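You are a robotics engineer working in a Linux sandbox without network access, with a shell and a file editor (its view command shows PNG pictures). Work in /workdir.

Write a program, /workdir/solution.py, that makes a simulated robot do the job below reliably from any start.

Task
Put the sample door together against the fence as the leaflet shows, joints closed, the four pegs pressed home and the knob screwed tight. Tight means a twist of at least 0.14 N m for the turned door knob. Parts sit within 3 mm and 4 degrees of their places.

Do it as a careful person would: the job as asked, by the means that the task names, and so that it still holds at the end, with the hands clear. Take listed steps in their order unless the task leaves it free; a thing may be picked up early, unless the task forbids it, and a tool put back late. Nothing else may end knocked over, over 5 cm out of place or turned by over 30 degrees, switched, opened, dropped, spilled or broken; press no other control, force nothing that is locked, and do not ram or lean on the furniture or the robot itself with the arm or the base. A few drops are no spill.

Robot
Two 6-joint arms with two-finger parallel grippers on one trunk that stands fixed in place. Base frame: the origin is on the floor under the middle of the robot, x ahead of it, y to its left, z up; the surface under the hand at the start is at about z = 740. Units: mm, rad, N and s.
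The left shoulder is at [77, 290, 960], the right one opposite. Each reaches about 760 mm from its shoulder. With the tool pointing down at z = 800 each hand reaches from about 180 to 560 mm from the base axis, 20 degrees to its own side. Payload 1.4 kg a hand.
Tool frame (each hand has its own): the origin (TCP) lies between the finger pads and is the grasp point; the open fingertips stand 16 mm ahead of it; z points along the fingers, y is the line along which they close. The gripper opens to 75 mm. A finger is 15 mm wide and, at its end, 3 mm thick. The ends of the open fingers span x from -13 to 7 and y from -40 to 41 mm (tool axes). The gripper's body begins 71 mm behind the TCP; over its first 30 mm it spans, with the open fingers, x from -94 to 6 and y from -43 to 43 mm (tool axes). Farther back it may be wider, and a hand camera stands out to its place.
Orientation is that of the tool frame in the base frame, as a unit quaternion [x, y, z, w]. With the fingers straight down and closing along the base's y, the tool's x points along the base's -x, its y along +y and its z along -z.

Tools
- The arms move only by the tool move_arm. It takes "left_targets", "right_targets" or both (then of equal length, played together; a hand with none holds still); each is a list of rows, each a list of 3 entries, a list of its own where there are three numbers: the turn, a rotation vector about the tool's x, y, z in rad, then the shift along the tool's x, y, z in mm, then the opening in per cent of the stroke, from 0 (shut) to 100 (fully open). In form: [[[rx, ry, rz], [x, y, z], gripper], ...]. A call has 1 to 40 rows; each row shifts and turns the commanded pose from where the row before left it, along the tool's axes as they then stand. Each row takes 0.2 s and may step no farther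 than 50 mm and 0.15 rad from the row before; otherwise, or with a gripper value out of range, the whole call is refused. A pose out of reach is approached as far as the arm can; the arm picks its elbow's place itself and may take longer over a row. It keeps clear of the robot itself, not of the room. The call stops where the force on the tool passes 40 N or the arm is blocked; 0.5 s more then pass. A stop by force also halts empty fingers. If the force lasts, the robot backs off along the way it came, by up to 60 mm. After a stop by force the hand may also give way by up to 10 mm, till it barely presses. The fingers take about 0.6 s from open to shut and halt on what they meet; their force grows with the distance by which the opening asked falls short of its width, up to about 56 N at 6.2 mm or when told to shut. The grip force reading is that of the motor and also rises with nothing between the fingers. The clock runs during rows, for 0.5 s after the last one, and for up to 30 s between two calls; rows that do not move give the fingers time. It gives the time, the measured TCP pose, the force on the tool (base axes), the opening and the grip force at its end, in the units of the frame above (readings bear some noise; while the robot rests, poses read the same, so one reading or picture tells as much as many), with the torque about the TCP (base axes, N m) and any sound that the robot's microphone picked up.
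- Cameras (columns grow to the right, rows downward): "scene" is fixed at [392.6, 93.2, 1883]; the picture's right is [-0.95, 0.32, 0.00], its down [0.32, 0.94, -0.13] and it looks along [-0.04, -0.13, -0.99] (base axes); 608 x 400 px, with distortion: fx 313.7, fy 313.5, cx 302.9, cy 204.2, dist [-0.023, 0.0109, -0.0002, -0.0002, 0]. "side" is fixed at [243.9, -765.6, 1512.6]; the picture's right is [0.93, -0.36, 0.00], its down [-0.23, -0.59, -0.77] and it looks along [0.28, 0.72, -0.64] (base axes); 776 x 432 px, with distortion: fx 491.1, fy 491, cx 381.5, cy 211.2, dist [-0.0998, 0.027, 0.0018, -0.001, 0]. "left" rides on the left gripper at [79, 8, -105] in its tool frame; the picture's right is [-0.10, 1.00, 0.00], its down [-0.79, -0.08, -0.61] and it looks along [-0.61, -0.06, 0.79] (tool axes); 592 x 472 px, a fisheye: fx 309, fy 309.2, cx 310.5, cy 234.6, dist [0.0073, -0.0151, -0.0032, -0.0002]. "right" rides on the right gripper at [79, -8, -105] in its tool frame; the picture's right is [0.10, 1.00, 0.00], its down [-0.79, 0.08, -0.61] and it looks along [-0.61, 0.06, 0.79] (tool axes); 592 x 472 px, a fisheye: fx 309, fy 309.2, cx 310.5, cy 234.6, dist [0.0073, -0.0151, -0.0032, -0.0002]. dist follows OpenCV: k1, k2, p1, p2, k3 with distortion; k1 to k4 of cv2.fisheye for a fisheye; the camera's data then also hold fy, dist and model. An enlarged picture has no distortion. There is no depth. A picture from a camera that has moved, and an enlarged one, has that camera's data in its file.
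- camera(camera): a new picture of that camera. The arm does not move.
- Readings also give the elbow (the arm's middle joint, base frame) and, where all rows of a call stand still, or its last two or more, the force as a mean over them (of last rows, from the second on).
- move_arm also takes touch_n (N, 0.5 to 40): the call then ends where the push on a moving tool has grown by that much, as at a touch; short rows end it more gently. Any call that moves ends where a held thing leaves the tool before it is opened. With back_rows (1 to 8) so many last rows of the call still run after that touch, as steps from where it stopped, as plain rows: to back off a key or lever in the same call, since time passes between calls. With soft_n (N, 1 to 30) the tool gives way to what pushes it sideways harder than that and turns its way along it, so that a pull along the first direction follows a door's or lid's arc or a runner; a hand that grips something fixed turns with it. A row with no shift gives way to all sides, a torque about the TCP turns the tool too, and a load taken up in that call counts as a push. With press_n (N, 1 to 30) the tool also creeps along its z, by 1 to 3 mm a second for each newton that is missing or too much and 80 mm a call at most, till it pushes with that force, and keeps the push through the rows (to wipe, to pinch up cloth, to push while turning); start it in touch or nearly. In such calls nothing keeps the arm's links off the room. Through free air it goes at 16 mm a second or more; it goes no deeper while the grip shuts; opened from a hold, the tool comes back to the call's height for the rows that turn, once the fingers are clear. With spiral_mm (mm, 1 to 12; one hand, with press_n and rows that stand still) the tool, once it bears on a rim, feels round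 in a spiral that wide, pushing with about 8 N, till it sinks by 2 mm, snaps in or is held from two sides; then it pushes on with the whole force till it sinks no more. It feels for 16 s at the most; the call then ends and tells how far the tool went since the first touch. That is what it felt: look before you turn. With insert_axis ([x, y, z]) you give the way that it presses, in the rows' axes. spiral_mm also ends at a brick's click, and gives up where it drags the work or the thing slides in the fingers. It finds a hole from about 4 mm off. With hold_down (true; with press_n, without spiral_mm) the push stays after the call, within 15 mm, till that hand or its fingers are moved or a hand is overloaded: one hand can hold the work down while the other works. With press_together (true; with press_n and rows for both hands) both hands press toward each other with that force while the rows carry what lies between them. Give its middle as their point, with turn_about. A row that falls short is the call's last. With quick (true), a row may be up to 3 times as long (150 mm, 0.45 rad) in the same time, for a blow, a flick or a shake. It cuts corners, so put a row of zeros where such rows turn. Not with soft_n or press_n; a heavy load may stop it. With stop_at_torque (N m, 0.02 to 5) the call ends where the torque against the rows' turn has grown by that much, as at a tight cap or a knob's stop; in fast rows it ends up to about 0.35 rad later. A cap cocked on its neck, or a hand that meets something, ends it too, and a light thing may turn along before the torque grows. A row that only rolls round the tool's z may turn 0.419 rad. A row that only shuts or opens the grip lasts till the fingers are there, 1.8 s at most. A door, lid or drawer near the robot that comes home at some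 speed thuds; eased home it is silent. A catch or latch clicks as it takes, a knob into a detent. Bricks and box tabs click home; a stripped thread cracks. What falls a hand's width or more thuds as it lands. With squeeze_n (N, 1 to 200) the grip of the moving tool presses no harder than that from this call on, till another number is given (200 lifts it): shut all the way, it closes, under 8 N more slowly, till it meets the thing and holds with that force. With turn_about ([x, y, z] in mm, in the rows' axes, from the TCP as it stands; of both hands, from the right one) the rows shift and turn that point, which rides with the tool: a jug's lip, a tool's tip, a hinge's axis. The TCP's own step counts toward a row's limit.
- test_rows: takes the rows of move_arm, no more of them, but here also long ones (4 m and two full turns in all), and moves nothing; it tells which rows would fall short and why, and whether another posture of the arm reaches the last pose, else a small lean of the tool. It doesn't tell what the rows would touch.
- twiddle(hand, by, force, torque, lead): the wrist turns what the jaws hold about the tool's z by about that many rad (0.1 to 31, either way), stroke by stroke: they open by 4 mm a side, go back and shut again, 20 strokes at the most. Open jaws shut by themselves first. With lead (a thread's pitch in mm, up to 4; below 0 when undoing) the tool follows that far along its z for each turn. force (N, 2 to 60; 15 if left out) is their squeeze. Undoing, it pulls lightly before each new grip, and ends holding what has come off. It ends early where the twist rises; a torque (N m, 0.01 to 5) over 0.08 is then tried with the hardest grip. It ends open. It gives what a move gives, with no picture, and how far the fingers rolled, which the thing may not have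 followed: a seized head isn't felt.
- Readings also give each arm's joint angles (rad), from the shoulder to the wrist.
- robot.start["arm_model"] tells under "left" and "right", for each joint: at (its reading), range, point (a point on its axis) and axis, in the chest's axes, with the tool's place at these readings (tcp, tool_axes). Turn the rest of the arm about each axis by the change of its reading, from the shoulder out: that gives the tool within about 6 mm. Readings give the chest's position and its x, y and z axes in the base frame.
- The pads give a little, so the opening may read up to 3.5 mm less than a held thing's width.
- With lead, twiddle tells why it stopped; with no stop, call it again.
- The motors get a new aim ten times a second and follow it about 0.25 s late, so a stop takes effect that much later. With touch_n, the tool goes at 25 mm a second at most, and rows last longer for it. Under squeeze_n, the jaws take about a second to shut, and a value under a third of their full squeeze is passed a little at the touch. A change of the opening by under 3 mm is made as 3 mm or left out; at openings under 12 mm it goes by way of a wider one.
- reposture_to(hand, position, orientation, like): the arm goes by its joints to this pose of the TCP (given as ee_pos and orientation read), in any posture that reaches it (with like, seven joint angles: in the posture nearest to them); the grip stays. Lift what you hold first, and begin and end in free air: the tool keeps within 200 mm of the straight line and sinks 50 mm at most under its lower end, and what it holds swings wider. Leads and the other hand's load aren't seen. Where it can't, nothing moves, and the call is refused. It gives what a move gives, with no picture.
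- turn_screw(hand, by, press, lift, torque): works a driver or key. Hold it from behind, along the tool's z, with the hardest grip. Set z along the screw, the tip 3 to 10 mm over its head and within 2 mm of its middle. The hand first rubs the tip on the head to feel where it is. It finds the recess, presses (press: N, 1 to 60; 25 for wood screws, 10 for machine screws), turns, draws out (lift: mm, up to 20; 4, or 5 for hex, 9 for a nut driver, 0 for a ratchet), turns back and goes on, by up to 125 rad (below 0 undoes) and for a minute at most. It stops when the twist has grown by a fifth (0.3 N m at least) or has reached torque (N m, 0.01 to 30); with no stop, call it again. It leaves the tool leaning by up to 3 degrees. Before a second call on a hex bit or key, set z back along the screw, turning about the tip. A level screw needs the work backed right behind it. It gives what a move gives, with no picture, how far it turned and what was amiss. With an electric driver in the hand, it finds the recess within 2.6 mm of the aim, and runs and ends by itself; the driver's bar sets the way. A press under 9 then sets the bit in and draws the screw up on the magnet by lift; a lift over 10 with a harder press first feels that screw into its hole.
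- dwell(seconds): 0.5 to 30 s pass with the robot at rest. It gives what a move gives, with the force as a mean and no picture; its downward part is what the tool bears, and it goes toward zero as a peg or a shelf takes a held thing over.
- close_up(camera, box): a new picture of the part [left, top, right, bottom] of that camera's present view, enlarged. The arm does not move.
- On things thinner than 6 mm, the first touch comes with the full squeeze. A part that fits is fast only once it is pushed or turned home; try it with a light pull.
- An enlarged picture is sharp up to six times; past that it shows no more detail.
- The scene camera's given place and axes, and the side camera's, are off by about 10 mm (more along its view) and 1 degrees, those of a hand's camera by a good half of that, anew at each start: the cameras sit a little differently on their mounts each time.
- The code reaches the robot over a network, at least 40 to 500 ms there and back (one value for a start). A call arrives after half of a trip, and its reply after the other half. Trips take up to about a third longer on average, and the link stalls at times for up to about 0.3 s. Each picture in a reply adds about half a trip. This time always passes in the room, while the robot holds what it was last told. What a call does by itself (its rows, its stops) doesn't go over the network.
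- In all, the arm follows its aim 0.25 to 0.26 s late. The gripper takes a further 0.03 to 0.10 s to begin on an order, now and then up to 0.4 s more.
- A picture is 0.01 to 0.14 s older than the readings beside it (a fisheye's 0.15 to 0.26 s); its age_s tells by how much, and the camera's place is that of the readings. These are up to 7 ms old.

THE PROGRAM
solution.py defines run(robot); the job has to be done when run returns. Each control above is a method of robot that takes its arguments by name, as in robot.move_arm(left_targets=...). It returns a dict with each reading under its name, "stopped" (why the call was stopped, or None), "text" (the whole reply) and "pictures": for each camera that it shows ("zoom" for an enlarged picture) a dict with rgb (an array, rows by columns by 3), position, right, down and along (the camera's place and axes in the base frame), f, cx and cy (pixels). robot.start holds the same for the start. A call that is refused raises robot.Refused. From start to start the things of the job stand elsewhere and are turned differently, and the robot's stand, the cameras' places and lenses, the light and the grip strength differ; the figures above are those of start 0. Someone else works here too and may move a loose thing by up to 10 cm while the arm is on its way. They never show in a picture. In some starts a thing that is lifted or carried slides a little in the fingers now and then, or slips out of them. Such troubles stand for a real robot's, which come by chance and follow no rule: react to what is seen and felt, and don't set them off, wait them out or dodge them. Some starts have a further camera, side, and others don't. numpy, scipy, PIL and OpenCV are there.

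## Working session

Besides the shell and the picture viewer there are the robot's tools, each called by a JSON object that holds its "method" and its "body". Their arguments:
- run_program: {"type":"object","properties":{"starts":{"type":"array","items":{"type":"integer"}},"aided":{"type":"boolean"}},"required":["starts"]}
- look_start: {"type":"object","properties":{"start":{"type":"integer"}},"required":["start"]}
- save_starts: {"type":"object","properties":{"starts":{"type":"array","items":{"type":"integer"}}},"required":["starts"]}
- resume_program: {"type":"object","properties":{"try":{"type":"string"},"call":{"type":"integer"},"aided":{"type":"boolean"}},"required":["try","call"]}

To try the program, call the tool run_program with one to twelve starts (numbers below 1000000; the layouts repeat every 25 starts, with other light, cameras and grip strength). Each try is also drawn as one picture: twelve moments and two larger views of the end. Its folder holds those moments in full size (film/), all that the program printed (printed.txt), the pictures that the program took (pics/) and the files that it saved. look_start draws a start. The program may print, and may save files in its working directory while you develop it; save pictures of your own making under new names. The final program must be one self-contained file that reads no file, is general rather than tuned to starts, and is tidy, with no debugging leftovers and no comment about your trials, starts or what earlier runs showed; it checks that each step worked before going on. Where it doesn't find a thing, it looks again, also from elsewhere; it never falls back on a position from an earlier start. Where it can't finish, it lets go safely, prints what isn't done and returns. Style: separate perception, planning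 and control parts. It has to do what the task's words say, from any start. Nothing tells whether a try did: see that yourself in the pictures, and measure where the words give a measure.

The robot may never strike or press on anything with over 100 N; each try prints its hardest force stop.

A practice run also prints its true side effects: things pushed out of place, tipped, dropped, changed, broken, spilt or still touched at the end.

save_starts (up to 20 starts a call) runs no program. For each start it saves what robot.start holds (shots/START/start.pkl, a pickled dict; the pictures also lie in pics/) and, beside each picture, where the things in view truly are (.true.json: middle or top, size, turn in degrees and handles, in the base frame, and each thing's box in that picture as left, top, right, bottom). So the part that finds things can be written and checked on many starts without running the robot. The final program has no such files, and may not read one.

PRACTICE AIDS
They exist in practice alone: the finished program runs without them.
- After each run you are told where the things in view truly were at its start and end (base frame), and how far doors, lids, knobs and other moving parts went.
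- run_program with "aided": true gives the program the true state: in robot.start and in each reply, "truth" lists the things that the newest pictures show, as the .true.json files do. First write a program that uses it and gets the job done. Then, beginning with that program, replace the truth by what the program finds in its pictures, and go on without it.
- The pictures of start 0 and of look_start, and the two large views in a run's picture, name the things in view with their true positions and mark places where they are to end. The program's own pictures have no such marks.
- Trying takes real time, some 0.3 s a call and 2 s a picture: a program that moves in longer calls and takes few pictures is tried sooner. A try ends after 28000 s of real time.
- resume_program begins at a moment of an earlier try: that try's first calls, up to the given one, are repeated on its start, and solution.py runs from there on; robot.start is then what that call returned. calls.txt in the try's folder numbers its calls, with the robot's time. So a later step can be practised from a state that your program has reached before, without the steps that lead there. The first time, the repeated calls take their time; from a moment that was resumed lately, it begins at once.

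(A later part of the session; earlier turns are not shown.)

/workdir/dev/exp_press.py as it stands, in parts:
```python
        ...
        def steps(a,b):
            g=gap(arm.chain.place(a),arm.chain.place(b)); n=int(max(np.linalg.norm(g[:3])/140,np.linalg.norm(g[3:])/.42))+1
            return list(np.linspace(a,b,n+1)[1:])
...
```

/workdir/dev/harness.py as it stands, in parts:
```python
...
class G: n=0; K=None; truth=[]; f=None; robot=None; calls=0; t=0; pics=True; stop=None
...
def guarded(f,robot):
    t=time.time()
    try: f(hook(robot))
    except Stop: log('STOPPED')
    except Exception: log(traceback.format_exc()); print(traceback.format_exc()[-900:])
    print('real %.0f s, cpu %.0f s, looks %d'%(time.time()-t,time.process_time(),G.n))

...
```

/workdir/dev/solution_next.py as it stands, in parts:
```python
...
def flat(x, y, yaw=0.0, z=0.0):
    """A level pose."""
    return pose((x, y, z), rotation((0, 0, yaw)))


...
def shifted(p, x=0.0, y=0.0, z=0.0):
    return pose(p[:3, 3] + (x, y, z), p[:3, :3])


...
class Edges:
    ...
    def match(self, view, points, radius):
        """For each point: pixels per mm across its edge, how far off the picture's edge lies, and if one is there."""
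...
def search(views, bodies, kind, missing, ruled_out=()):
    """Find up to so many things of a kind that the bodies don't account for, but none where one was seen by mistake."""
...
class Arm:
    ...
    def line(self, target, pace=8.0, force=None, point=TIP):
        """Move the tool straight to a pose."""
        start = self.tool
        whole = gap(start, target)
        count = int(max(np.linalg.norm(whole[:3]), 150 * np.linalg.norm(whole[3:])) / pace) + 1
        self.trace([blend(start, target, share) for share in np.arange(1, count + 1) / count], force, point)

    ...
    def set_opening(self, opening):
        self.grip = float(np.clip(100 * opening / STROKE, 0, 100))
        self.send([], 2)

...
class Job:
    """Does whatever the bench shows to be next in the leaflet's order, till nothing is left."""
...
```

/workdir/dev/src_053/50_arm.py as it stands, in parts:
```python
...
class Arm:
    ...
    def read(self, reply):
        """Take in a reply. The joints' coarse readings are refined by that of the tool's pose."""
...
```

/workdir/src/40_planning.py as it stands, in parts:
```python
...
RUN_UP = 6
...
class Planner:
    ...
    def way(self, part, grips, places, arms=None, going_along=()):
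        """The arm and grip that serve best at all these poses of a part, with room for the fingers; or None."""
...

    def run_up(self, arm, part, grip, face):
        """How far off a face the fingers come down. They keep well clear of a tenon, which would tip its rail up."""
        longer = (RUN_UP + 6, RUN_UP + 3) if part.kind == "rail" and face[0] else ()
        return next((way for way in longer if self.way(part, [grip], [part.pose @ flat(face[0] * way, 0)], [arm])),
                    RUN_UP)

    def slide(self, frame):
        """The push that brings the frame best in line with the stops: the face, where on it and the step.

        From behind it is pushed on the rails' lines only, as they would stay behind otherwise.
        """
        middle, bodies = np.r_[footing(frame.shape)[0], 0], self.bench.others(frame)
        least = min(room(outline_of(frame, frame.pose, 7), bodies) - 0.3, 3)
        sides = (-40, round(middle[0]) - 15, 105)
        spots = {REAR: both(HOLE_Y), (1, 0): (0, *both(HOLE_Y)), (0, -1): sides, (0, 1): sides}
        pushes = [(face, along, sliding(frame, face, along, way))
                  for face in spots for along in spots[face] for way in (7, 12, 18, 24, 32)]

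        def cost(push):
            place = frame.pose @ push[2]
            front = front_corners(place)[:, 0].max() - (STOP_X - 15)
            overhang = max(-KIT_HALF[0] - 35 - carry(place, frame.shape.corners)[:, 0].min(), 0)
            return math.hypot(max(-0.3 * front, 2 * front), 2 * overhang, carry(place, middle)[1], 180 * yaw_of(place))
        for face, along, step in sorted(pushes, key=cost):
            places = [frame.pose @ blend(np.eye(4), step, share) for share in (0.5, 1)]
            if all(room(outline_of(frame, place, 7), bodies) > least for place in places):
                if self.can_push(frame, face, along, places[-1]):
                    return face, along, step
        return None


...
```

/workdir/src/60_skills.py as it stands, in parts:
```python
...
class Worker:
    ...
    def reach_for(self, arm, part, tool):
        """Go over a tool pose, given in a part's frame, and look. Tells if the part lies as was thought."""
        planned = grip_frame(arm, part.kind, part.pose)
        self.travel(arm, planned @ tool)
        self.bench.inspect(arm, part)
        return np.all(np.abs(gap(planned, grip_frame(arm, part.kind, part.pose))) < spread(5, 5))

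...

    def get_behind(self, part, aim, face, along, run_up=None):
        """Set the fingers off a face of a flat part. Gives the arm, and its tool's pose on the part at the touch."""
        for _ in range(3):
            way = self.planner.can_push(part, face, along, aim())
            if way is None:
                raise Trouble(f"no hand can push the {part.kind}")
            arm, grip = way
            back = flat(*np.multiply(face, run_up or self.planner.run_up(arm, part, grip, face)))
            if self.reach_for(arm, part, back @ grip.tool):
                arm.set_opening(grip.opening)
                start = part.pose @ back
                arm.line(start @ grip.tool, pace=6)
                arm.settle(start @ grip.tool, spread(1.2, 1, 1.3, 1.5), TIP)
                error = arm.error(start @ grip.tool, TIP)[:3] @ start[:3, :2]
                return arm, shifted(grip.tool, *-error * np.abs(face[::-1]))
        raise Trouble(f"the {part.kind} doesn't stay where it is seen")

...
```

{"method": "run_program", "body": {"starts": [815,901,903,906,909,920], "aided": true}}

```text
start 815: the program ran to its end; ended at 456 s after 273 calls; force stops 0; side effects: none; picture: runs/059_start815/film.png
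truly, at the start (base frame, mm): tongued stile middle [394.0, -275.0, 771.0], turned 90.0 degrees; tenoned rail middle [550.0, -185.0, 766.0], turned -90.0 degrees; tenoned rail middle [550.0, -260.0, 766.0], turned -90.0 degrees; tongued board middle [333.0, 236.0, 749.0], turned -91.0 degrees; tongued board middle [474.0, 325.0, 766.0], turned -90.0 degrees; tongued board middle [548.0, 325.0, 766.0], turned -90.0 degrees; tongued board middle [622.0, 325.0, 766.0], turned -90.0 degrees; walnut peg middle [515.0, -355.0, 776.0], turned 0.0 degrees; walnut peg middle [553.0, -355.0, 776.0], turned 0.0 degrees; walnut peg middle [591.0, -355.0, 776.0], turned 0.0 degrees; walnut peg middle [629.0, -355.0, 776.0], turned 0.0 degrees; turned door knob middle [460.0, -364.0, 771.0], turned -177.0 degrees; sample door kit board middle [510.0, 20.0, 755.0], turned -90.0 degrees; grooved stile middle [622.0, 20.0, 766.0], turned -90.0 degrees
truly, at the end (base frame, mm): tongued stile middle [394.0, -275.0, 771.0], turned 90.0 degrees; tenoned rail middle [531.0, 131.0, 766.0], turned 90.0 degrees; tenoned rail middle [531.0, -91.0, 766.0], turned -90.0 degrees; tongued board middle [392.0, 289.0, 766.0], turned -90.0 degrees; tongued board middle [474.0, 325.0, 766.0], turned -90.0 degrees; tongued board middle [548.0, 325.0, 766.0], turned -90.0 degrees; tongued board middle [622.0, 325.0, 766.0], turned -90.0 degrees; walnut peg middle [515.0, -355.0, 776.0], turned 0.0 degrees; walnut peg middle [553.0, -355.0, 776.0], turned 0.0 degrees; walnut peg middle [591.0, -355.0, 776.0], turned 0.0 degrees; walnut peg middle [629.0, -355.0, 776.0], turned 0.0 degrees; turned door knob middle [460.0, -364.0, 771.0], turned -177.0 degrees; sample door kit board middle [510.0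, 20.0, 755.0], turned -90.0 degrees; grooved stile middle [623.0, 20.0, 766.0], turned -90.0 degrees; sample door leaflet middle [813.0, -82.0, 873.0], turned -96.0 degrees
While pushing the left rail home: a rail has ridden up on another part.
real 865 s, cpu 87 s, looks 66

start 901: the program ran to its end; ended at 305 s after 155 calls; force stops 0; side effects: none; picture: runs/059_start901/film.png
truly, at the start (base frame, mm): tongued stile middle [344.0, -275.0, 771.0], turned 90.0 degrees; tenoned rail middle [500.0, -185.0, 766.0], turned -90.0 degrees; tenoned rail middle [500.0, -260.0, 766.0], turned -90.0 degrees; tongued board middle [288.0, 405.0, 755.0], turned 83.0 degrees; tongued board middle [424.0, 325.0, 766.0], turned -90.0 degrees; tongued board middle [498.0, 325.0, 766.0], turned -90.0 degrees; tongued board middle [572.0, 325.0, 766.0], turned -90.0 degrees; walnut peg middle [465.0, -355.0, 776.0], turned 0.0 degrees; walnut peg middle [503.0, -355.0, 776.0], turned 0.0 degrees; walnut peg middle [541.0, -355.0, 776.0], turned 0.0 degrees; walnut peg middle [579.0, -355.0, 776.0], turned 0.0 degrees; turned door knob middle [447.0, -310.0, 771.0], turned 170.0 degrees; sample door kit board middle [460.0, 20.0, 755.0], turned -90.0 degrees; grooved stile middle [572.0, 20.0, 766.0], turned -90.0 degrees
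truly, at the end (base frame, mm): tongued stile middle [344.0, -275.0, 771.0], turned 90.0 degrees; tenoned rail middle [481.0, 131.0, 766.0], turned 90.0 degrees; tenoned rail middle [481.0, -91.0, 766.0], turned -90.0 degrees; tongued board middle [287.0, 405.0, 755.0], turned 84.0 degrees; tongued board middle [424.0, 325.0, 766.0], turned -90.0 degrees; tongued board middle [498.0, 325.0, 766.0], turned -90.0 degrees; tongued board middle [572.0, 325.0, 766.0], turned -90.0 degrees; walnut peg middle [465.0, -355.0, 776.0], turned 0.0 degrees; walnut peg middle [503.0, -355.0, 776.0], turned 0.0 degrees; walnut peg middle [541.0, -355.0, 776.0], turned 0.0 degrees; walnut peg middle [579.0, -355.0, 776.0], turned 0.0 degrees; turned door knob middle [447.0, -310.0, 771.0], turned 170.0 degrees; sample door kit board middle [460.0, 20.0, 755.0], turned -90.0 degrees; grooved stile middle [573.0, 20.0, 766.0], turned -90.0 degrees; sample door leaflet middle [747.0, -14.0, 873.0], turned -86.0 degrees
While pushing the right rail home: the right hand is held back by [ -3.  -2. -15.] mm.
real 534 s, cpu 55 s, looks 37

start 903: the program ran to its end; ended at 468 s after 258 calls; force stops 0; side effects: none; picture: runs/059_start903/film.png
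truly, at the start (base frame, mm): tongued stile middle [375.0, -282.0, 771.0], turned 88.0 degrees; tenoned rail middle [550.0, -185.0, 766.0], turned -90.0 degrees; tenoned rail middle [550.0, -260.0, 766.0], turned -90.0 degrees; tongued board middle [381.0, 306.0, 766.0], turned 117.0 degrees; tongued board middle [479.0, 373.0, 766.0], turned -90.0 degrees; tongued board middle [548.0, 325.0, 766.0], turned -90.0 degrees; tongued board middle [622.0, 325.0, 766.0], turned -90.0 degrees; walnut peg middle [515.0, -355.0, 776.0], turned 0.0 degrees; walnut peg middle [553.0, -355.0, 776.0], turned 0.0 degrees; walnut peg middle [591.0, -355.0, 776.0], turned 0.0 degrees; walnut peg middle [629.0, -355.0, 776.0], turned 0.0 degrees; turned door knob middle [446.0, -312.0, 771.0], turned -101.0 degrees; sample door kit board middle [510.0, 20.0, 755.0], turned -90.0 degrees; grooved stile middle [622.0, 20.0, 766.0], turned -90.0 degrees
truly, at the end (base frame, mm): tongued stile middle [375.0, -282.0, 771.0], turned 87.0 degrees; tenoned rail middle [531.0, 131.0, 766.0], turned 90.0 degrees; tenoned rail middle [531.0, -91.0, 766.0], turned -90.0 degrees; tongued board middle [381.0, 306.0, 766.0], turned 117.0 degrees; tongued board middle [479.0, 373.0, 766.0], turned -90.0 degrees; tongued board middle [548.0, 325.0, 766.0], turned -90.0 degrees; tongued board middle [622.0, 325.0, 766.0], turned -90.0 degrees; walnut peg middle [515.0, -355.0, 776.0], turned 0.0 degrees; walnut peg middle [553.0, -355.0, 776.0], turned 0.0 degrees; walnut peg middle [591.0, -355.0, 776.0], turned 0.0 degrees; walnut peg middle [629.0, -355.0, 776.0], turned 0.0 degrees; turned door knob middle [446.0, -312.0, 771.0], turned -101.0 degrees; sample door kit board middle [510.0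, 20.0, 755.0], turned -90.0 degrees; grooved stile middle [623.0, 20.0, 766.0], turned -90.0 degrees; sample door leaflet middle [814.0, 88.0, 873.0], turned -99.0 degrees
While pushing the left rail home: a rail has ridden up on another part.
real 837 s, cpu 102 s, looks 64

start 906: the program ran to its end; ended at 452 s after 215 calls; force stops 0; side effects: none; picture: runs/059_start906/film.png
truly, at the start (base frame, mm): tongued stile middle [344.0, -325.0, 771.0], turned 90.0 degrees; tenoned rail middle [500.0, -235.0, 766.0], turned -90.0 degrees; tenoned rail middle [500.0, -310.0, 766.0], turned -90.0 degrees; tongued board middle [354.0, 177.0, 766.0], turned -96.0 degrees; tongued board middle [424.0, 275.0, 766.0], turned -90.0 degrees; tongued board middle [498.0, 275.0, 766.0], turned -90.0 degrees; tongued board middle [572.0, 275.0, 766.0], turned -90.0 degrees; walnut peg middle [465.0, -405.0, 776.0], turned 0.0 degrees; walnut peg middle [503.0, -405.0, 776.0], turned 0.0 degrees; walnut peg middle [541.0, -405.0, 776.0], turned 0.0 degrees; walnut peg middle [579.0, -405.0, 776.0], turned 0.0 degrees; turned door knob middle [422.0, -364.0, 771.0], turned -117.0 degrees; blue buffing cloth middle [651.0, 505.0, 758.0], its own corners [[542.0, 476.0, 741.0], [650.0, 502.0, 741.0], [771.0, 572.0, 741.0], [674.0, 441.0, 741.0]], 26% lying open
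truly, at the end (base frame, mm): tongued stile middle [344.0, -325.0, 771.0], turned 90.0 degrees; tenoned rail middle [481.0, 82.0, 766.0], turned 89.0 degrees; tenoned rail middle [481.0, -140.0, 766.0], turned -91.0 degrees; tongued board middle [342.0, 240.0, 766.0], turned -90.0 degrees; tongued board middle [424.0, 275.0, 766.0], turned -90.0 degrees; tongued board middle [498.0, 275.0, 766.0], turned -90.0 degrees; tongued board middle [572.0, 275.0, 766.0], turned -90.0 degrees; walnut peg middle [465.0, -405.0, 776.0], turned 0.0 degrees; walnut peg middle [503.0, -405.0, 776.0], turned 0.0 degrees; walnut peg middle [541.0, -405.0, 776.0], turned 0.0 degrees; walnut peg middle [579.0, -405.0, 776.0], turned 0.0 degrees; turned door knob middle [422.0, -364.0, 771.0], turned -117.0 degrees; sample door kit board middle [460.0, -30.0, 755.0], turned -90.0 degrees; grooved stile middle [572.0, -30.0, 766.0], turned -90.0 degrees; sample door leaflet middle [764.0, 28.0, 873.0], turned -95.0 degrees
real 765 s, cpu 82 s, looks 59

start 909: the program ran to its end; ended at 467 s after 266 calls; force stops 0; side effects: none; picture: runs/059_start909/film.png
truly, at the start (base frame, mm): tongued stile middle [394.0, -325.0, 771.0], turned 90.0 degrees; tenoned rail middle [550.0, -235.0, 766.0], turned -90.0 degrees; tenoned rail middle [550.0, -310.0, 766.0], turned -90.0 degrees; tongued board middle [400.0, 275.0, 766.0], turned -90.0 degrees; tongued board middle [474.0, 275.0, 766.0], turned -90.0 degrees; tongued board middle [560.0, 277.0, 766.0], turned 95.0 degrees; tongued board middle [622.0, 275.0, 766.0], turned -90.0 degrees; walnut peg middle [515.0, -405.0, 776.0], turned 0.0 degrees; walnut peg middle [553.0, -405.0, 776.0],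 turned 0.0 degrees; walnut peg middle [591.0, -405.0, 776.0], turned 0.0 degrees; walnut peg middle [629.0, -405.0, 776.0], turned 0.0 degrees; turned door knob middle [457.0, -381.0, 771.0], turned 119.0 degrees; sample door kit board middle [510.0, -30.0, 755.0], turned -90.0 degrees; grooved stile middle [622.0, -30.0, 766.0], turned -90.0 degrees
truly, at the end (base frame, mm): tongued stile middle [394.0, -325.0, 771.0], turned 90.0 degrees; tenoned rail middle [531.0, 83.0, 766.0], turned 89.0 degrees; tenoned rail middle [531.0, -141.0, 766.0], turned -90.0 degrees; tongued board middle [400.0, 275.0, 766.0], turned -90.0 degrees; tongued board middle [474.0, 275.0, 766.0], turned -90.0 degrees; tongued board middle [560.0, 277.0, 766.0], turned 95.0 degrees; tongued board middle [622.0, 275.0, 766.0], turned -90.0 degrees; walnut peg middle [515.0, -405.0, 776.0], turned 0.0 degrees; walnut peg middle [553.0, -405.0, 776.0], turned 0.0 degrees; walnut peg middle [591.0, -405.0, 776.0], turned 0.0 degrees; walnut peg middle [629.0, -405.0, 776.0], turned 0.0 degrees; turned door knob middle [457.0, -381.0, 771.0], turned 119.0 degrees; sample door kit board middle [510.0, -30.0, 755.0], turned -90.0 degrees; grooved stile middle [622.0, -30.0, 766.0], turned -90.0 degrees; sample door leaflet middle [808.0, -30.0, 873.0], turned -92.0 degrees
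While pushing the right rail home: a rail has ridden up on another part.
While pushing the left rail home: a rail has ridden up on another part.
real 827 s, cpu 93 s, looks 72

start 920: the program ran to its end; ended at 527 s after 288 calls; force stops 0; side effects: none; picture: runs/059_start920/film.png
truly, at the start (base frame, mm): tongued stile middle [344.0, -325.0, 771.0], turned 90.0 degrees; tenoned rail middle [500.0, -235.0, 766.0], turned -90.0 degrees; tenoned rail middle [500.0, -310.0, 766.0], turned -90.0 degrees; tongued board middle [350.0, 275.0, 766.0], turned -90.0 degrees; tongued board middle [424.0, 275.0, 766.0], turned -90.0 degrees; tongued board middle [498.0, 275.0, 766.0], turned -90.0 degrees; tongued board middle [572.0, 275.0, 766.0], turned -90.0 degrees; walnut peg middle [465.0, -405.0, 776.0], turned 0.0 degrees; walnut peg middle [503.0, -405.0, 776.0], turned 0.0 degrees; walnut peg middle [541.0, -405.0, 776.0], turned 0.0 degrees; walnut peg middle [579.0, -405.0, 776.0], turned 0.0 degrees; turned door knob middle [414.0, -421.0, 771.0], turned 41.0 degrees; sample door kit board middle [460.0, -30.0, 755.0], turned -90.0 degrees; grooved stile middle [572.0, -30.0, 766.0], turned -90.0 degrees
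truly, at the end (base frame, mm): tongued stile middle [344.0, -325.0, 771.0], turned 90.0 degrees; tenoned rail middle [481.0, 82.0, 766.0], turned 89.0 degrees; tenoned rail middle [481.0, -142.0, 766.0], turned -90.0 degrees; tongued board middle [350.0, 275.0, 766.0], turned -90.0 degrees; tongued board middle [424.0, 275.0, 766.0], turned -90.0 degrees; tongued board middle [498.0, 275.0, 766.0], turned -90.0 degrees; tongued board middle [572.0, 275.0, 766.0], turned -90.0 degrees; walnut peg middle [465.0, -405.0, 776.0], turned 0.0 degrees; walnut peg middle [503.0, -405.0, 776.0], turned 0.0 degrees; walnut peg middle [541.0, -405.0, 776.0], turned 0.0 degrees; walnut peg middle [579.0, -405.0, 776.0], turned 0.0 degrees; turned door knob middle [414.0, -421.0, 771.0], turned 41.0 degrees; sample door kit board middle [460.0, -30.0, 755.0], turned -90.0 degrees; grooved stile middle [572.0, -30.0, 766.0], turned -90.0 degrees; sample door leaflet middle [745.0, -30.0, 873.0], turned -90.0 degrees
While pushing the right rail home: a rail has ridden up on another part.
While pushing the left rail home: the left hand is held back by [  0.   0. -14.] mm.
While pushing the left rail home: the left hand is held back by [ -3.  -0. -14.] mm.
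real 909 s, cpu 77 s, looks 65
```

```bash
cd /workdir && cp dev/solution_053.py solution.py; for d in runs/059_*; do echo "## $d"; grep -h "=====\|TROUBLE\|RUNUP\|release" $d/log.txt | sed 's/ real=.*//' | tr '\n' ';' | cut -c1-900; echo; done
```

```text
## runs/059_start815
[35] ===== laying the right rail t=88;[67] ===== pushing the right rail home t=144;[67] RUNUP rail 0.5;[83] release rail 1 left;[131] ===== pushing the right rail home t=237;[131] RUNUP rail 12;[145] ===== laying the left rail t=258;[196] ===== pushing the left rail home t=342;[196] RUNUP rail 0.5;[209] release rail 2 left;[262] ===== pushing the left rail home t=437;[262] RUNUP rail 12;[273] ===== laying board 1 t=456;

## runs/059_start901
[38] ===== pushing the right rail home t=83;[38] RUNUP rail 0.5;[51] ===== pushing the right rail home t=106;[63] settle TROUBLE the right hand is held back by [ -3.  -2. -15.] mm;[83] RUNUP rail 12;[94] ===== laying the left rail t=183;[145] ===== pushing the left rail home t=287;[145] RUNUP rail 0.5;[155] ===== laying board 1 t=305;

## runs/059_start903
[35] ===== pushing the right rail home t=91;[35] RUNUP rail 0.5;[52] release rail 1 left;[106] ===== pushing the right rail home t=199;[106] RUNUP rail 12;[119] ===== laying the left rail t=221;[171] ===== pushing the left rail home t=320;[171] RUNUP rail 0.5;[182] release rail 2 left;[222] RUNUP rail 12;[234] ===== pushing the left rail home t=428;[245] RUNUP rail 12;[258] ===== laying board 1 t=468;

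## runs/059_start906
[34] ===== laying the right rail t=89;[93] RUNUP rail 0.5;[109] ===== laying the left rail t=241;[159] ===== pushing the left rail home t=348;[159] RUNUP rail 0.5;[177] release rail 2 left;[204] ===== pushing the left rail home t=431;[204] RUNUP rail 12;[215] ===== laying board 1 t=452;

## runs/059_start909
[35] ===== pushing the right rail home t=86;[35] RUNUP rail 0.5;[46] release rail 1 left;[99] ===== pushing the right rail home t=182;[99] RUNUP rail 12;[110] ===== laying the left rail t=201;[166] ===== pushing the left rail home t=310;[166] RUNUP rail 0.5;[177] release rail 2 left;[233] ===== pushing the left rail home t=411;[233] RUNUP rail 12;[245] ===== pushing the left rail home t=432;[255] RUNUP rail 12;[266] ===== laying board 1 t=467;

## runs/059_start920
[37] ===== pushing the right rail home t=83;[37] RUNUP rail 0.5;[51] release rail 1 left;[106] ===== pushing the right rail home t=196;[106] RUNUP rail 12;[117] ===== laying the left rail t=215;[176] ===== pushing the left rail home t=330;[176] RUNUP rail 0.5;[192] ===== pushing the left rail home t=358;[204] settle TROUBLE the left hand is held back by [  0.   0. -14.] mm;[224] settle TROUBLE the left hand is held back by [ -3.  -0. -14.] mm;[254] ===== pushing the left rail home t=466;[254] RUNUP rail 12;[267] ===== pushing the left rail home t=490;[277] RUNUP rail 12;[288] ===== laying board 1 t=527;
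```

```bash
cd /workdir && s(){ awk -v a=$2 -v b=$3 '{n=substr($1,2,length($1)-2)+0} n>=a && n<=b' runs/059_start$1/log.txt | cut -c1-215; echo; }; s 909 228 255; s 815 80 86; s 920 188 204
```

```text
[228] look #65 l (-10.7 109.4 23.8 0.4 20.6) sh 0.77/1447 d(-0.1 -0.2 -0.2 0.0 -0.0 -0.1) n1 | rail (-8.9 109.3 3.2 -179.7 0.6) 0.81/185 T(1.0 -1.3 -0.2 -180.0 0.0)
[229] dip 3.8 -> (-9.9 109.7 1.0 -179.7 0.3)
[230] dip 1.6 -> (-9.9 109.7 0.7 -179.7 0.3)
[232] line (-11.7 109.8 68.3 0.4 20.2) err (-1.5 0.7 -1.9 0.2 0.4 0.0) F(-1.3 -0.1 -1.6)
[233] look #66 l (-10.0 109.0 70.3 0.5 20.7) sh 0.77/2088 d(0.2 -0.1 0.1 -0.0 -0.1 0.1) n1 | rail (-10.4 109.5 0.0 -179.7 0.0) 0.80/211 T(1.4 -0.5 -0.0 -180.0 0.0)
[233] DOOR groov(112.4 0.2 -0.0 0.1 0.0)T(0.6 -0.2 0.0 0.0 0.0) rail(21.3 -110.9 0.0 0.2 0.0)T(-0.3 -0.1 -0.0 0.0 0.0) rail(-10.4 109.5 0.0 -179.7 0.0)T(1.4 -0.5 -0.0 -180.0 0.0)
[233] ===== pushing the left rail home t=411 real=739
[233] RUNUP rail 12
[234] swing l (-134.1 107.9 68.2 0.3 28.0) err (-0.4 -1.3 -0.2 -0.0 0.1 0.1)
[235] look #67 l (-134.7 110.1 68.0 -0.0 28.1) sh 0.70/3435 d(-1.0 0.9 -0.4 0.4 -0.0 -0.2) n1 | rail (-9.9 109.2 -0.0 -179.7 0.0) 0.86/241 T(0.9 -0.2 0.0 -180.0 0.0)
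[235] inspect rail (-9.9 109.2 -0.0 -179.7 0.0)
[237] line (-133.6 107.5 21.7 0.3 28.0) err (0.2 0.3 0.4 -0.3 0.1 0.1) F(0.5 0.5 1.4)
[238] line (-115.8 107.9 21.7 0.3 28.0) err (2.9 4.2 0.0 0.1 -0.0 0.4) F(-2.2 1.4 1.8)
[239] line (-100.6 111.3 21.7 0.1 28.0) err (12.7 4.0 1.3 -0.1 -2.3 1.0) F(-5.7 1.6 3.0) f(0 -0 0)
[240] line (-95.9 112.6 22.5 0.1 28.0) err (16.4 4.8 2.1 -0.4 -2.6 1.1) F(-10.5 0.6 4.3) f(1 -0 0)
[241] line (-94.9 113.6 23.3 0.0 28.0) err (16.8 5.2 2.6 -0.5 -2.6 1.2) F(-11.9 0.5 4.6) f(3 -0 0)
[242] line (-94.4 114.2 23.9 0.0 28.0) err (16.9 5.6 3.1 -0.5 -2.5 1.2) F(-13.4 0.1 5.2) f(5 -0 0)
[243] line (-117.3 108.6 24.8 -1.2 25.5) err (2.7 -4.7 -0.2 -0.4 -0.3 -0.2) F(2.4 -0.7 -1.3)
[244] line (-120.0 113.3 68.3 -1.0 25.2) err (-0.9 0.2 -2.7 0.3 0.5 -0.0) F(-0.6 -0.5 -1.8)
[245] look #68 l (-118.4 112.7 71.1 -0.8 25.8) sh 0.71/3445 d(0.7 -0.4 0.2 -0.1 -0.1 0.1) n1 | rail (0.5 113.7 0.0 177.1 0.0) 0.82/168 T(0.5 -0.7 -0.0 177.0 0.0)
[245] DOOR groov(112.1 0.1 -0.0 0.2 0.0)T(0.9 -0.1 0.0 0.0 0.0) rail(21.4 -111.0 0.0 0.4 0.0)T(-0.4 0.0 -0.0 0.0 0.0) rail(0.5 113.7 0.0 177.1 0.0)T(0.5 -0.7 -0.0 177.0 0.0)
[245] ===== pushing the left rail home t=432 real=774
[246] swing l (52.5 111.8 68.1 -0.0 30.0) err (1.3 4.1 -3.9 0.1 0.1 0.1)
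[248] line (52.5 111.8 21.1 -0.0 30.0) err (0.2 1.8 -1.0 0.2 0.3 0.0) F(-0.6 -0.6 2.1)
[249] look #69 l (50.5 108.1 21.9 -0.2 30.0) sh 0.80/1025 d(-1.9 -1.9 -0.3 -0.2 0.3 -0.2) n1
[251] settle 2x left (0.9 0.3 -1.0 -0.8 0.4 0.3)
[254] line (51.4 111.3 68.1 -0.3 30.4) err (-0.8 -0.5 1.3 -0.0 -0.1 0.0) F(0.0 0.3 -2.0)
[255] look #70 l (52.3 111.9 66.4 -0.3 30.3) sh 0.76/1434 d(0.2 0.1 -0.4 0.0 -0.0 0.0) n1 | rail (0.5 114.1 -0.0 177.6 0.0) 1.00/101 T(0.5 -0.1 0.0 178.0 0.0)
[255] RUNUP rail 12

[83] release rail 1 left
[83] survey grooved(112.0 0.7 -0.0 0.0 0.0) peg(5.0 -375.0 2.0 0.0 0.0) peg(42.9 -375.2 2.0 -0.0 0.0) peg(81.1 -375.1 2.0 0.0 0.0) peg(118.9 -375.1 2.0 0.0 0.0) tongued(-118.8 -294.1 0.0 0.0 0.0) rail(39.9 -204.5 0.
[83] fetch rail right grip (-2.9 0.0 20.3 -0.0 20.0) open 54 final True
[83] fetch rail right grip (-2.9 0.0 20.3 -0.0 20.0) open 54 final True
[84] swing r (22.4 -140.4 68.3 -21.8 20.0) err (0.7 1.9 -0.9 -0.1 -0.2 0.2)
[85] look #24 r (21.5 -141.8 69.2 -22.1 19.5) sh 0.79/1661 d(-0.2 0.4 -0.0 0.4 0.1 -0.0) n1 | rail (26.4 -142.6 0.0 -21.4 0.0) 0.54/192 T(0.6 -0.4 5.0 -21.0 4.0)
[85] inspect rail (26.4 -142.6 0.0 -21.4 0.0)

[188] line (-99.1 112.9 17.8 0.1 10.0) err (16.2 3.1 -5.9 0.1 -3.2 0.6) F(-8.4 -1.9 7.9) f(4 -0 0)
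[189] line (-98.2 113.4 16.7 0.1 10.0) err (16.6 3.5 -6.9 0.1 -3.1 0.5) F(-11.1 -2.3 7.7) f(6 -0 0)
[190] line (-120.8 109.9 27.6 -0.4 6.9) err (-1.6 -1.4 0.5 -0.1 -0.0 -0.3) F(2.2 -0.8 -2.0)
[191] line (-119.2 111.3 67.7 -0.1 6.9) err (-1.5 0.7 -0.4 0.3 0.5 -0.0) F(0.3 -0.1 -1.9)
[192] look #50 l (-117.0 110.5 68.0 0.0 7.5) sh 0.67/2430 d(0.7 -0.1 -0.1 -0.0 -0.1 0.1) n1 | rail (-5.7 111.4 0.0 -179.0 0.0) 0.37/98 T(-0.3 6.6 -0.0 -174.0 0.0)
[192] DOOR groov(112.8 0.9 -0.0 0.0 0.0)T(-0.8 -0.9 0.0 0.0 0.0) rail(21.0 -111.0 0.0 0.2 0.0)T(0.0 -1.0 -0.0 0.0 0.0) rail(-5.7 111.4 0.0 -179.0 0.0)T(-0.3 6.6 -0.0 -174.0 0.0)
[192] ===== pushing the left rail home t=358 real=631
[193] swing l (48.8 112.6 68.3 -0.0 20.0) err (-1.0 4.1 -2.4 0.2 0.5 -0.2)
[195] line (48.8 112.6 21.3 -0.0 20.0) err (0.8 2.6 -14.8 0.1 0.1 -0.0) F(-0.7 -1.0 10.4)
[196] look #51 l (47.1 109.8 37.6 -0.1 20.0) sh 0.65/1365 d(-0.8 -0.1 1.5 -0.0 0.1 -0.1) n1 LOW rail(-6 119)0.04/106
[204] settle TROUBLE the left hand is held back by [  0.   0. -14.] mm
```

```bash
cd /workdir && cat > dev/railpush.py <<'E'
"""first pushes of rails: lateral error after the first step, and whether the rail got home"""
import glob,re,sys,numpy as np,collections
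R=collections.defaultdict(list)
for f in sorted(sum((glob.glob(f'/workdir/runs/{r}_*/log.txt') for r in sys.argv[1:]),[])):
    T=open(f).read(); steps=re.split(r'\[\d+\] ===== ',T)[1:]
    for a,b in zip(steps,steps[1:]):
        m=re.match(r'pushing the (\w+) rail home',a)
        if not m or 'RUNUP rail 0.5' in a or a.count('swing')>2: continue
        i=a.find(' inspect rail')
        if i<0 or float(re.search(r'inspect rail \((\S+)',a)[1])>-5: continue
        errs=[list(map(float,x.split())) for x in re.findall(r'line \([^)]*\) err \(([^)]*)\)',a[i:])]
        first=next((e for e in errs[1:] if e[0]>1.5),errs[1]); last=re.findall(r'\| rail \((\S+)',a)[-1]
        R[m[1]].append((first[1],float(last)>18))
for k,v in R.items():
    v=np.array(v); print(k,len(v),'home',int(v[:,1].sum()),'lateral',np.round(np.percentile(v[:,0],[0,10,50,90,100]),1),'failed ones',v[v[:,1]==0,0])
E
python3 dev/railpush.py 042 050 051 052; python3 dev/railpush.py 059; grep -n "PUSHING_PACE =" src/*.py; sed -n '/    def line(/,/    def swing/p;/    def is_at(/,/    def dip/p' src/50_arm.py
```

```text
right 42 home 40 lateral [-5.5 -3.3 -1.8 -0.3  0.9] failed ones [-0.8 -3. ]
left 42 home 39 lateral [-1.3 -0.2  2.   3.6  5.4] failed ones [ 2.3  1.6 -0.9]
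right 4 home 4 lateral [-1.8 -1.7 -0.8  0.1  0.2] failed ones []
left 4 home 2 lateral [1.  1.4 2.8 3.9 4.2] failed ones [4.2 2.4]
src/50_arm.py:25:PUSHING_PACE = 18.0
    def line(self, target, pace=8.0, force=None, point=TIP):
        """Move the tool straight to a pose."""
        start = self.tool
        whole = gap(start, target)
        count = int(max(np.linalg.norm(whole[:3]), 150 * np.linalg.norm(whole[3:])) / pace) + 1
        self.trace([blend(start, target, share) for share in np.arange(1, count + 1) / count], force, point)

    def orbit(self, start, centre, angle, rise=0.0, force=None):
        """From a pose, turn the tool about the vertical through a point and raise it on the way."""
        count = int(abs(angle) / 0.125) + 1
        self.trace([flat(*centre[:2], share * angle, share * rise) @ shifted(start, *-centre[:2])
                    for share in np.arange(1, count + 1) / count], force, carry(inverse(start), centre))

    def dip(self, depth, point):
        """Lower a point of the tool by the shoulder alone. That way is exact, as no other joint slips."""
        step = np.eye(6)[SHOULDER] * -depth / self.slopes(point)[2, SHOULDER]
        self.run([self.joints + step * share for share in (0.33, 0.67, 1)], NO_FORCE)

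    def drive(self, start, end, direction, limit, tolerance, force):
        """Push something along with the fingertips, from one pose of the tool till they are close to another.

        The push grows as the hand is held back, up to a limit, and the hand is led back to its line as it strays.
        With a force, the push ends that much firmer.
        """
        length = gap(start @ pose(TIP), end @ pose(TIP))[:3] @ direction
        push, lead = 0.0, np.zeros(3)
        for _ in range(40):
            left = self.error(end, TIP)[:3] @ direction
            if left < tolerance or push > limit:
                break
            rest = max(left - PUSHING_PACE, 0.3 * left - tolerance, 0)
            target = shifted(blend(end, start, min(rest / max(length, 0.01), 1)), *direction * min(length - rest, 0))
            self.line(shifted(target, *lead), 5, push * direction)
            error = self.error(target, TIP)[:3]
            give = direction @ self.slopes(TIP)[:3] @ self.leaning(self.joints, direction, TIP)
            push += 0.7 * (error @ direction) / give
            lead = np.clip(lead + 0.5 * (error - direction * (error @ direction)), -5, 5)
        if force and left < tolerance + 2:
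            self.line(shifted(end, *(lead + direction)), 5, (np.clip(push, 0, 3) + force) * direction)

    def can_push(self, joints, force, point):
        """Whether the robot lets the command stay as far beyond the arm as this push needs."""
        lead = gap(self.chain.place(joints), self.chain.place(joints + self.leaning(joints, force, point)))
        return np.linalg.norm(lead[:3]) < 116 and np.linalg.norm(lead[3:]) < math.radians(15.3)

    def push(self, joints, force, point):
        """Push on something fixed, which the tool touches with the joints at these readings."""
        self.send([joints + self.lag.lead(joints, 0) + self.leaning(joints, force, point)], rest=1)

    def thrust(self, joints, steady, peak, point):
        """From a steady push, push harder for a moment."""
        low, high = (joints + self.lag.lead(joints, 0) + self.leaning(joints, force, point) for force in (steady, peak))
        self.send([high, high, low, low], quick=True)

    def relax(self):
        self.run([self.joints], NO_FORCE)

    def error(self, target, point=(0, 0, 0)):
        """The step that would bring a point of the tool to where the target has it."""
        return gap(self.tool @ pose(point), target @ pose(point))

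    def measure(self, tolerance, point, dipping):
        """Turns an error into shares of the tolerance. Before a dip, what counts sideways is where it would end."""
        scale = np.eye(6)
        if dipping:
            scale[:2, 2] = -self.plunge(point)[:2]
        return scale / tolerance[:, None]

    def correction(self, error, measure, point):
        """The joint steps likeliest to bring an error within its tolerance. Each joint that moves adds its slip."""
        slopes, wanted = measure @ self.slopes(point), measure @ error
        options = []
        for chosen in np.array(list(itertools.product((False, True), repeat=6)))[1:]:
            step = np.zeros(6)
            step[chosen] = np.linalg.lstsq(slopes[:, chosen], wanted, rcond=None)[0]
            left = wanted - slopes @ step
            scatter = np.linalg.norm(slopes * SLIP_NOISE * np.where(chosen, 1, 0.15), axis=1)
            options.append((np.prod(ndtr((1 - left) / scatter) - ndtr((-1 - left) / scatter)), step))
        return max(options, key=lambda option: option[0])[1]

    def is_at(self, target, tolerance, point=(0, 0, 0), dipping=False):
    def is_at(self, target, tolerance, point=(0, 0, 0), dipping=False):
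        return np.abs(self.measure(tolerance, point, dipping) @ self.error(target, point)).max() <= 1
        return np.abs(self.measure(tolerance, point, dipping) @ self.error(target, point)).max() <= 1


    def settle(self, target, tolerance, point=(0, 0, 0), dipping=False, tries=8):
    def settle(self, target, tolerance, point=(0, 0, 0), dipping=False, tries=8):
        """Correct the pose till a point of the tool is within the tolerance, which widens a little with each try.
        """Correct the pose till a point of the tool is within the tolerance, which widens a little with each try.


        A joint that hasn't moved is led a little farther the next time.
        A joint that hasn't moved is led a little farther the next time.
        """
        """
        extra = np.zeros(6)
        extra = np.zeros(6)
        for attempt in range(tries):
        for attempt in range(tries):
            if self.is_at(target, tolerance * (1 + 0.08 * attempt), point, dipping):
            if self.is_at(target, tolerance * (1 + 0.08 * attempt), point, dipping):
                return
                return
            step = self.correction(self.error(target, point), self.measure(tolerance, point, dipping), point)
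            step = self.correction(self.error(target, point), self.measure(tolerance, point, dipping), point)
            extra *= extra * step > 0
            extra *= extra * step > 0
            before = self.joints
            before = self.joints
            self.run([before + step + extra])
            self.run([before + step + extra])
            stuck = (np.abs(step) > 2 * SLIDING) & ((self.joints - before) * step < 0.3 * step ** 2)
            stuck = (np.abs(step) > 2 * SLIDING) & ((self.joints - before) * step < 0.3 * step ** 2)
            most = FRICTION_LAG * (0.5 if dipping else 1)
            most = FRICTION_LAG * (0.5 if dipping else 1)
            extra = np.clip(extra + stuck * np.sign(step) * 2 * SLIDING, -most, most)
            extra = np.clip(extra + stuck * np.sign(step) * 2 * SLIDING, -most, most)
        error = self.error(target, point)
        error = self.error(target, point)
        if np.linalg.norm(error[:3]) > 5:
        if np.linalg.norm(error[:3]) > 5:
            raise Trouble(f"the {self.side} hand is held back by {error[:3].round()} mm")
            raise Trouble(f"the {self.side} hand is held back by {error[:3].round()} mm")


    def set_opening(self, opening):
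    def set_opening(self, opening):
        self.grip = float(np.clip(100 * opening / STROKE, 0, 100))
        self.grip = float(np.clip(100 * opening / STROKE, 0, 100))
        self.send([], 2)
        self.send([], 2)


    def shut(self, squeeze=FULL_SQUEEZE):
    def shut(self, squeeze=FULL_SQUEEZE):
        self.grip = 0.0
        self.grip = 0.0
        self.send([], 2, squeeze_n=squeeze)
        self.send([], 2, squeeze_n=squeeze)


    def picture(self):
    def picture(self):
        """A picture from the hand's camera, taken at rest."""
        """A picture from the hand's camera, taken at rest."""
        for _ in range(3):
        for _ in range(3):
            picture = self.robot.camera(camera=self.side)["pictures"][self.side]
            picture = self.robot.camera(camera=self.side)["pictures"][self.side]
            drift = gap(self.reading, stated_pose(picture) @ inverse(self.stated_mount))
            drift = gap(self.reading, stated_pose(picture) @ inverse(self.stated_mount))
            if np.all(np.abs(drift) < spread(2, 0.6)):
            if np.all(np.abs(drift) < spread(2, 0.6)):
                break
                break
            self.send([], 1)
            self.send([], 1)
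        return picture
        return picture
```

```bash
cd /workdir && python3 - <<'E'
def sub(f,a,b):
    s=open(f).read(); assert s.count(a)==1,(f,a,s.count(a)); open(f,'w').write(s.replace(a,b))
sub('src/60_skills.py','''along, run_up=None):
        """Set the fingers off a face of a flat part. Gives the arm, and its tool's pose on the part at the touch."""
''','''along, run_up=RUN_UP):
        """Set the fingers off a face of a flat part. Gives the arm, and its tool's pose on the part at the touch."""
        back = flat(*np.multiply(face, run_up))
''')
sub('src/60_skills.py','''            back = flat(*np.multiply(face, run_up or self.planner.run_up(arm, part, grip, face)))
            if self.reach_for(arm, part, back @ grip.tool):
                arm.set_opening(grip.opening)
                start = part.pose @ back
                arm.line(start @ grip.tool, pace=6)
''','''            landing = self.planner.landing(arm, part, grip, back) @ grip.tool
            if self.reach_for(arm, part, landing):
                arm.set_opening(grip.opening)
                arm.line(part.pose @ landing, pace=6)
                start = part.pose @ back
''')
s=open('src/40_planning.py').read(); i=s.index('    def run_up('); j=s.index('    def slide(')
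s=s[:i]+'''    def landing(self, arm, part, grip, back):
        """The step back at which the fingers come down. They keep well clear of a tenon, or its rail would tip up."""
        farther = [shifted(back, x=share * back[0, 3]) for share in (1, 0.5)] if part.kind == "rail" else []
        return next((step for step in farther if self.way(part, [grip], [part.pose @ step], [arm])), back)

'''+s[j:]
open('src/40_planning.py','w').write(s)
E
python3 build.py dev/solution_next.py && python3 dev/lint.py dev/solution_next.py; diff dev/solution_053.py dev/solution_next.py
cat > solution.py <<'E'
import sys; sys.path.insert(0,'/workdir/dev')
from harness import *
def go(robot):
    G.stop=lambda j,st: st is not None and st[0]=='laying board 1' or G.calls>700
    Job(robot).run()
def run(robot): guarded(go, robot)
E
```

```text
unused top []
dups []
undefined []
3247 lines; >120: 0 >130: 0
1293a1294
>         self.check_tenon(view, part)
1303a1305,1320
>     def check_tenon(self, view, part):
>         """A rail whose tenon lies on the stile rather than in it counts as loose again."""
>         if part.kind != "rail" or not is_level(part) or any(member.kind == "board" for member in self.built_in):
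>             return
>         others = self.others(part)
>         riding = resting(part.kind, *part.middle[:2], yaw_of(part.pose), others)
>         if is_level(riding):
>             return
>         level_score, level_evidence = examine(view, others, part.copy(level_doubt(3, 2)))
>         score, evidence = examine(view, others, riding)
>         if lean_of(riding.pose) > 0.055 and score > max(FOUND, level_score + 0.1) and evidence > 1.3 * level_evidence:
>             self.release(part)
>             bring_to_rest(riding, view.pose[:3, 3], others)
>             part.pose, part.doubt = riding.pose, riding.doubt
>             raise Trouble("a rail has ridden up on another part")
> 
1362a1380
> RUN_UP = 6
1748c1766
<         places = [part.pose @ flat(*np.multiply(face, 6)), place]
---
>         places = [part.pose @ flat(*np.multiply(face, RUN_UP)), place]
1750a1769,1773
>     def landing(self, arm, part, grip, back):
>         """The step back at which the fingers come down. They keep well clear of a tenon, or its rail would tip up."""
>         farther = [shifted(back, x=share * back[0, 3]) for share in (1, 0.5)] if part.kind == "rail" else []
>         return next((step for step in farther if self.way(part, [grip], [part.pose @ step], [arm])), back)
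> 
2685c2708
<     def get_behind(self, part, aim, face, along, run_up=6):
---
>     def get_behind(self, part, aim, face, along, run_up=RUN_UP):
2693c2716,2717
<             if self.reach_for(arm, part, back @ grip.tool):
---
>             landing = self.planner.landing(arm, part, grip, back) @ grip.tool
>             if self.reach_for(arm, part, landing):
2694a2719
>                 arm.line(part.pose @ landing, pace=6)
2696d2720
<                 arm.line(start @ grip.tool, pace=6)
2714c2738
<         self.bench.look(arm, part)
---
>         self.bench.check_tenon(self.bench.look(arm, part)[0], part)
```

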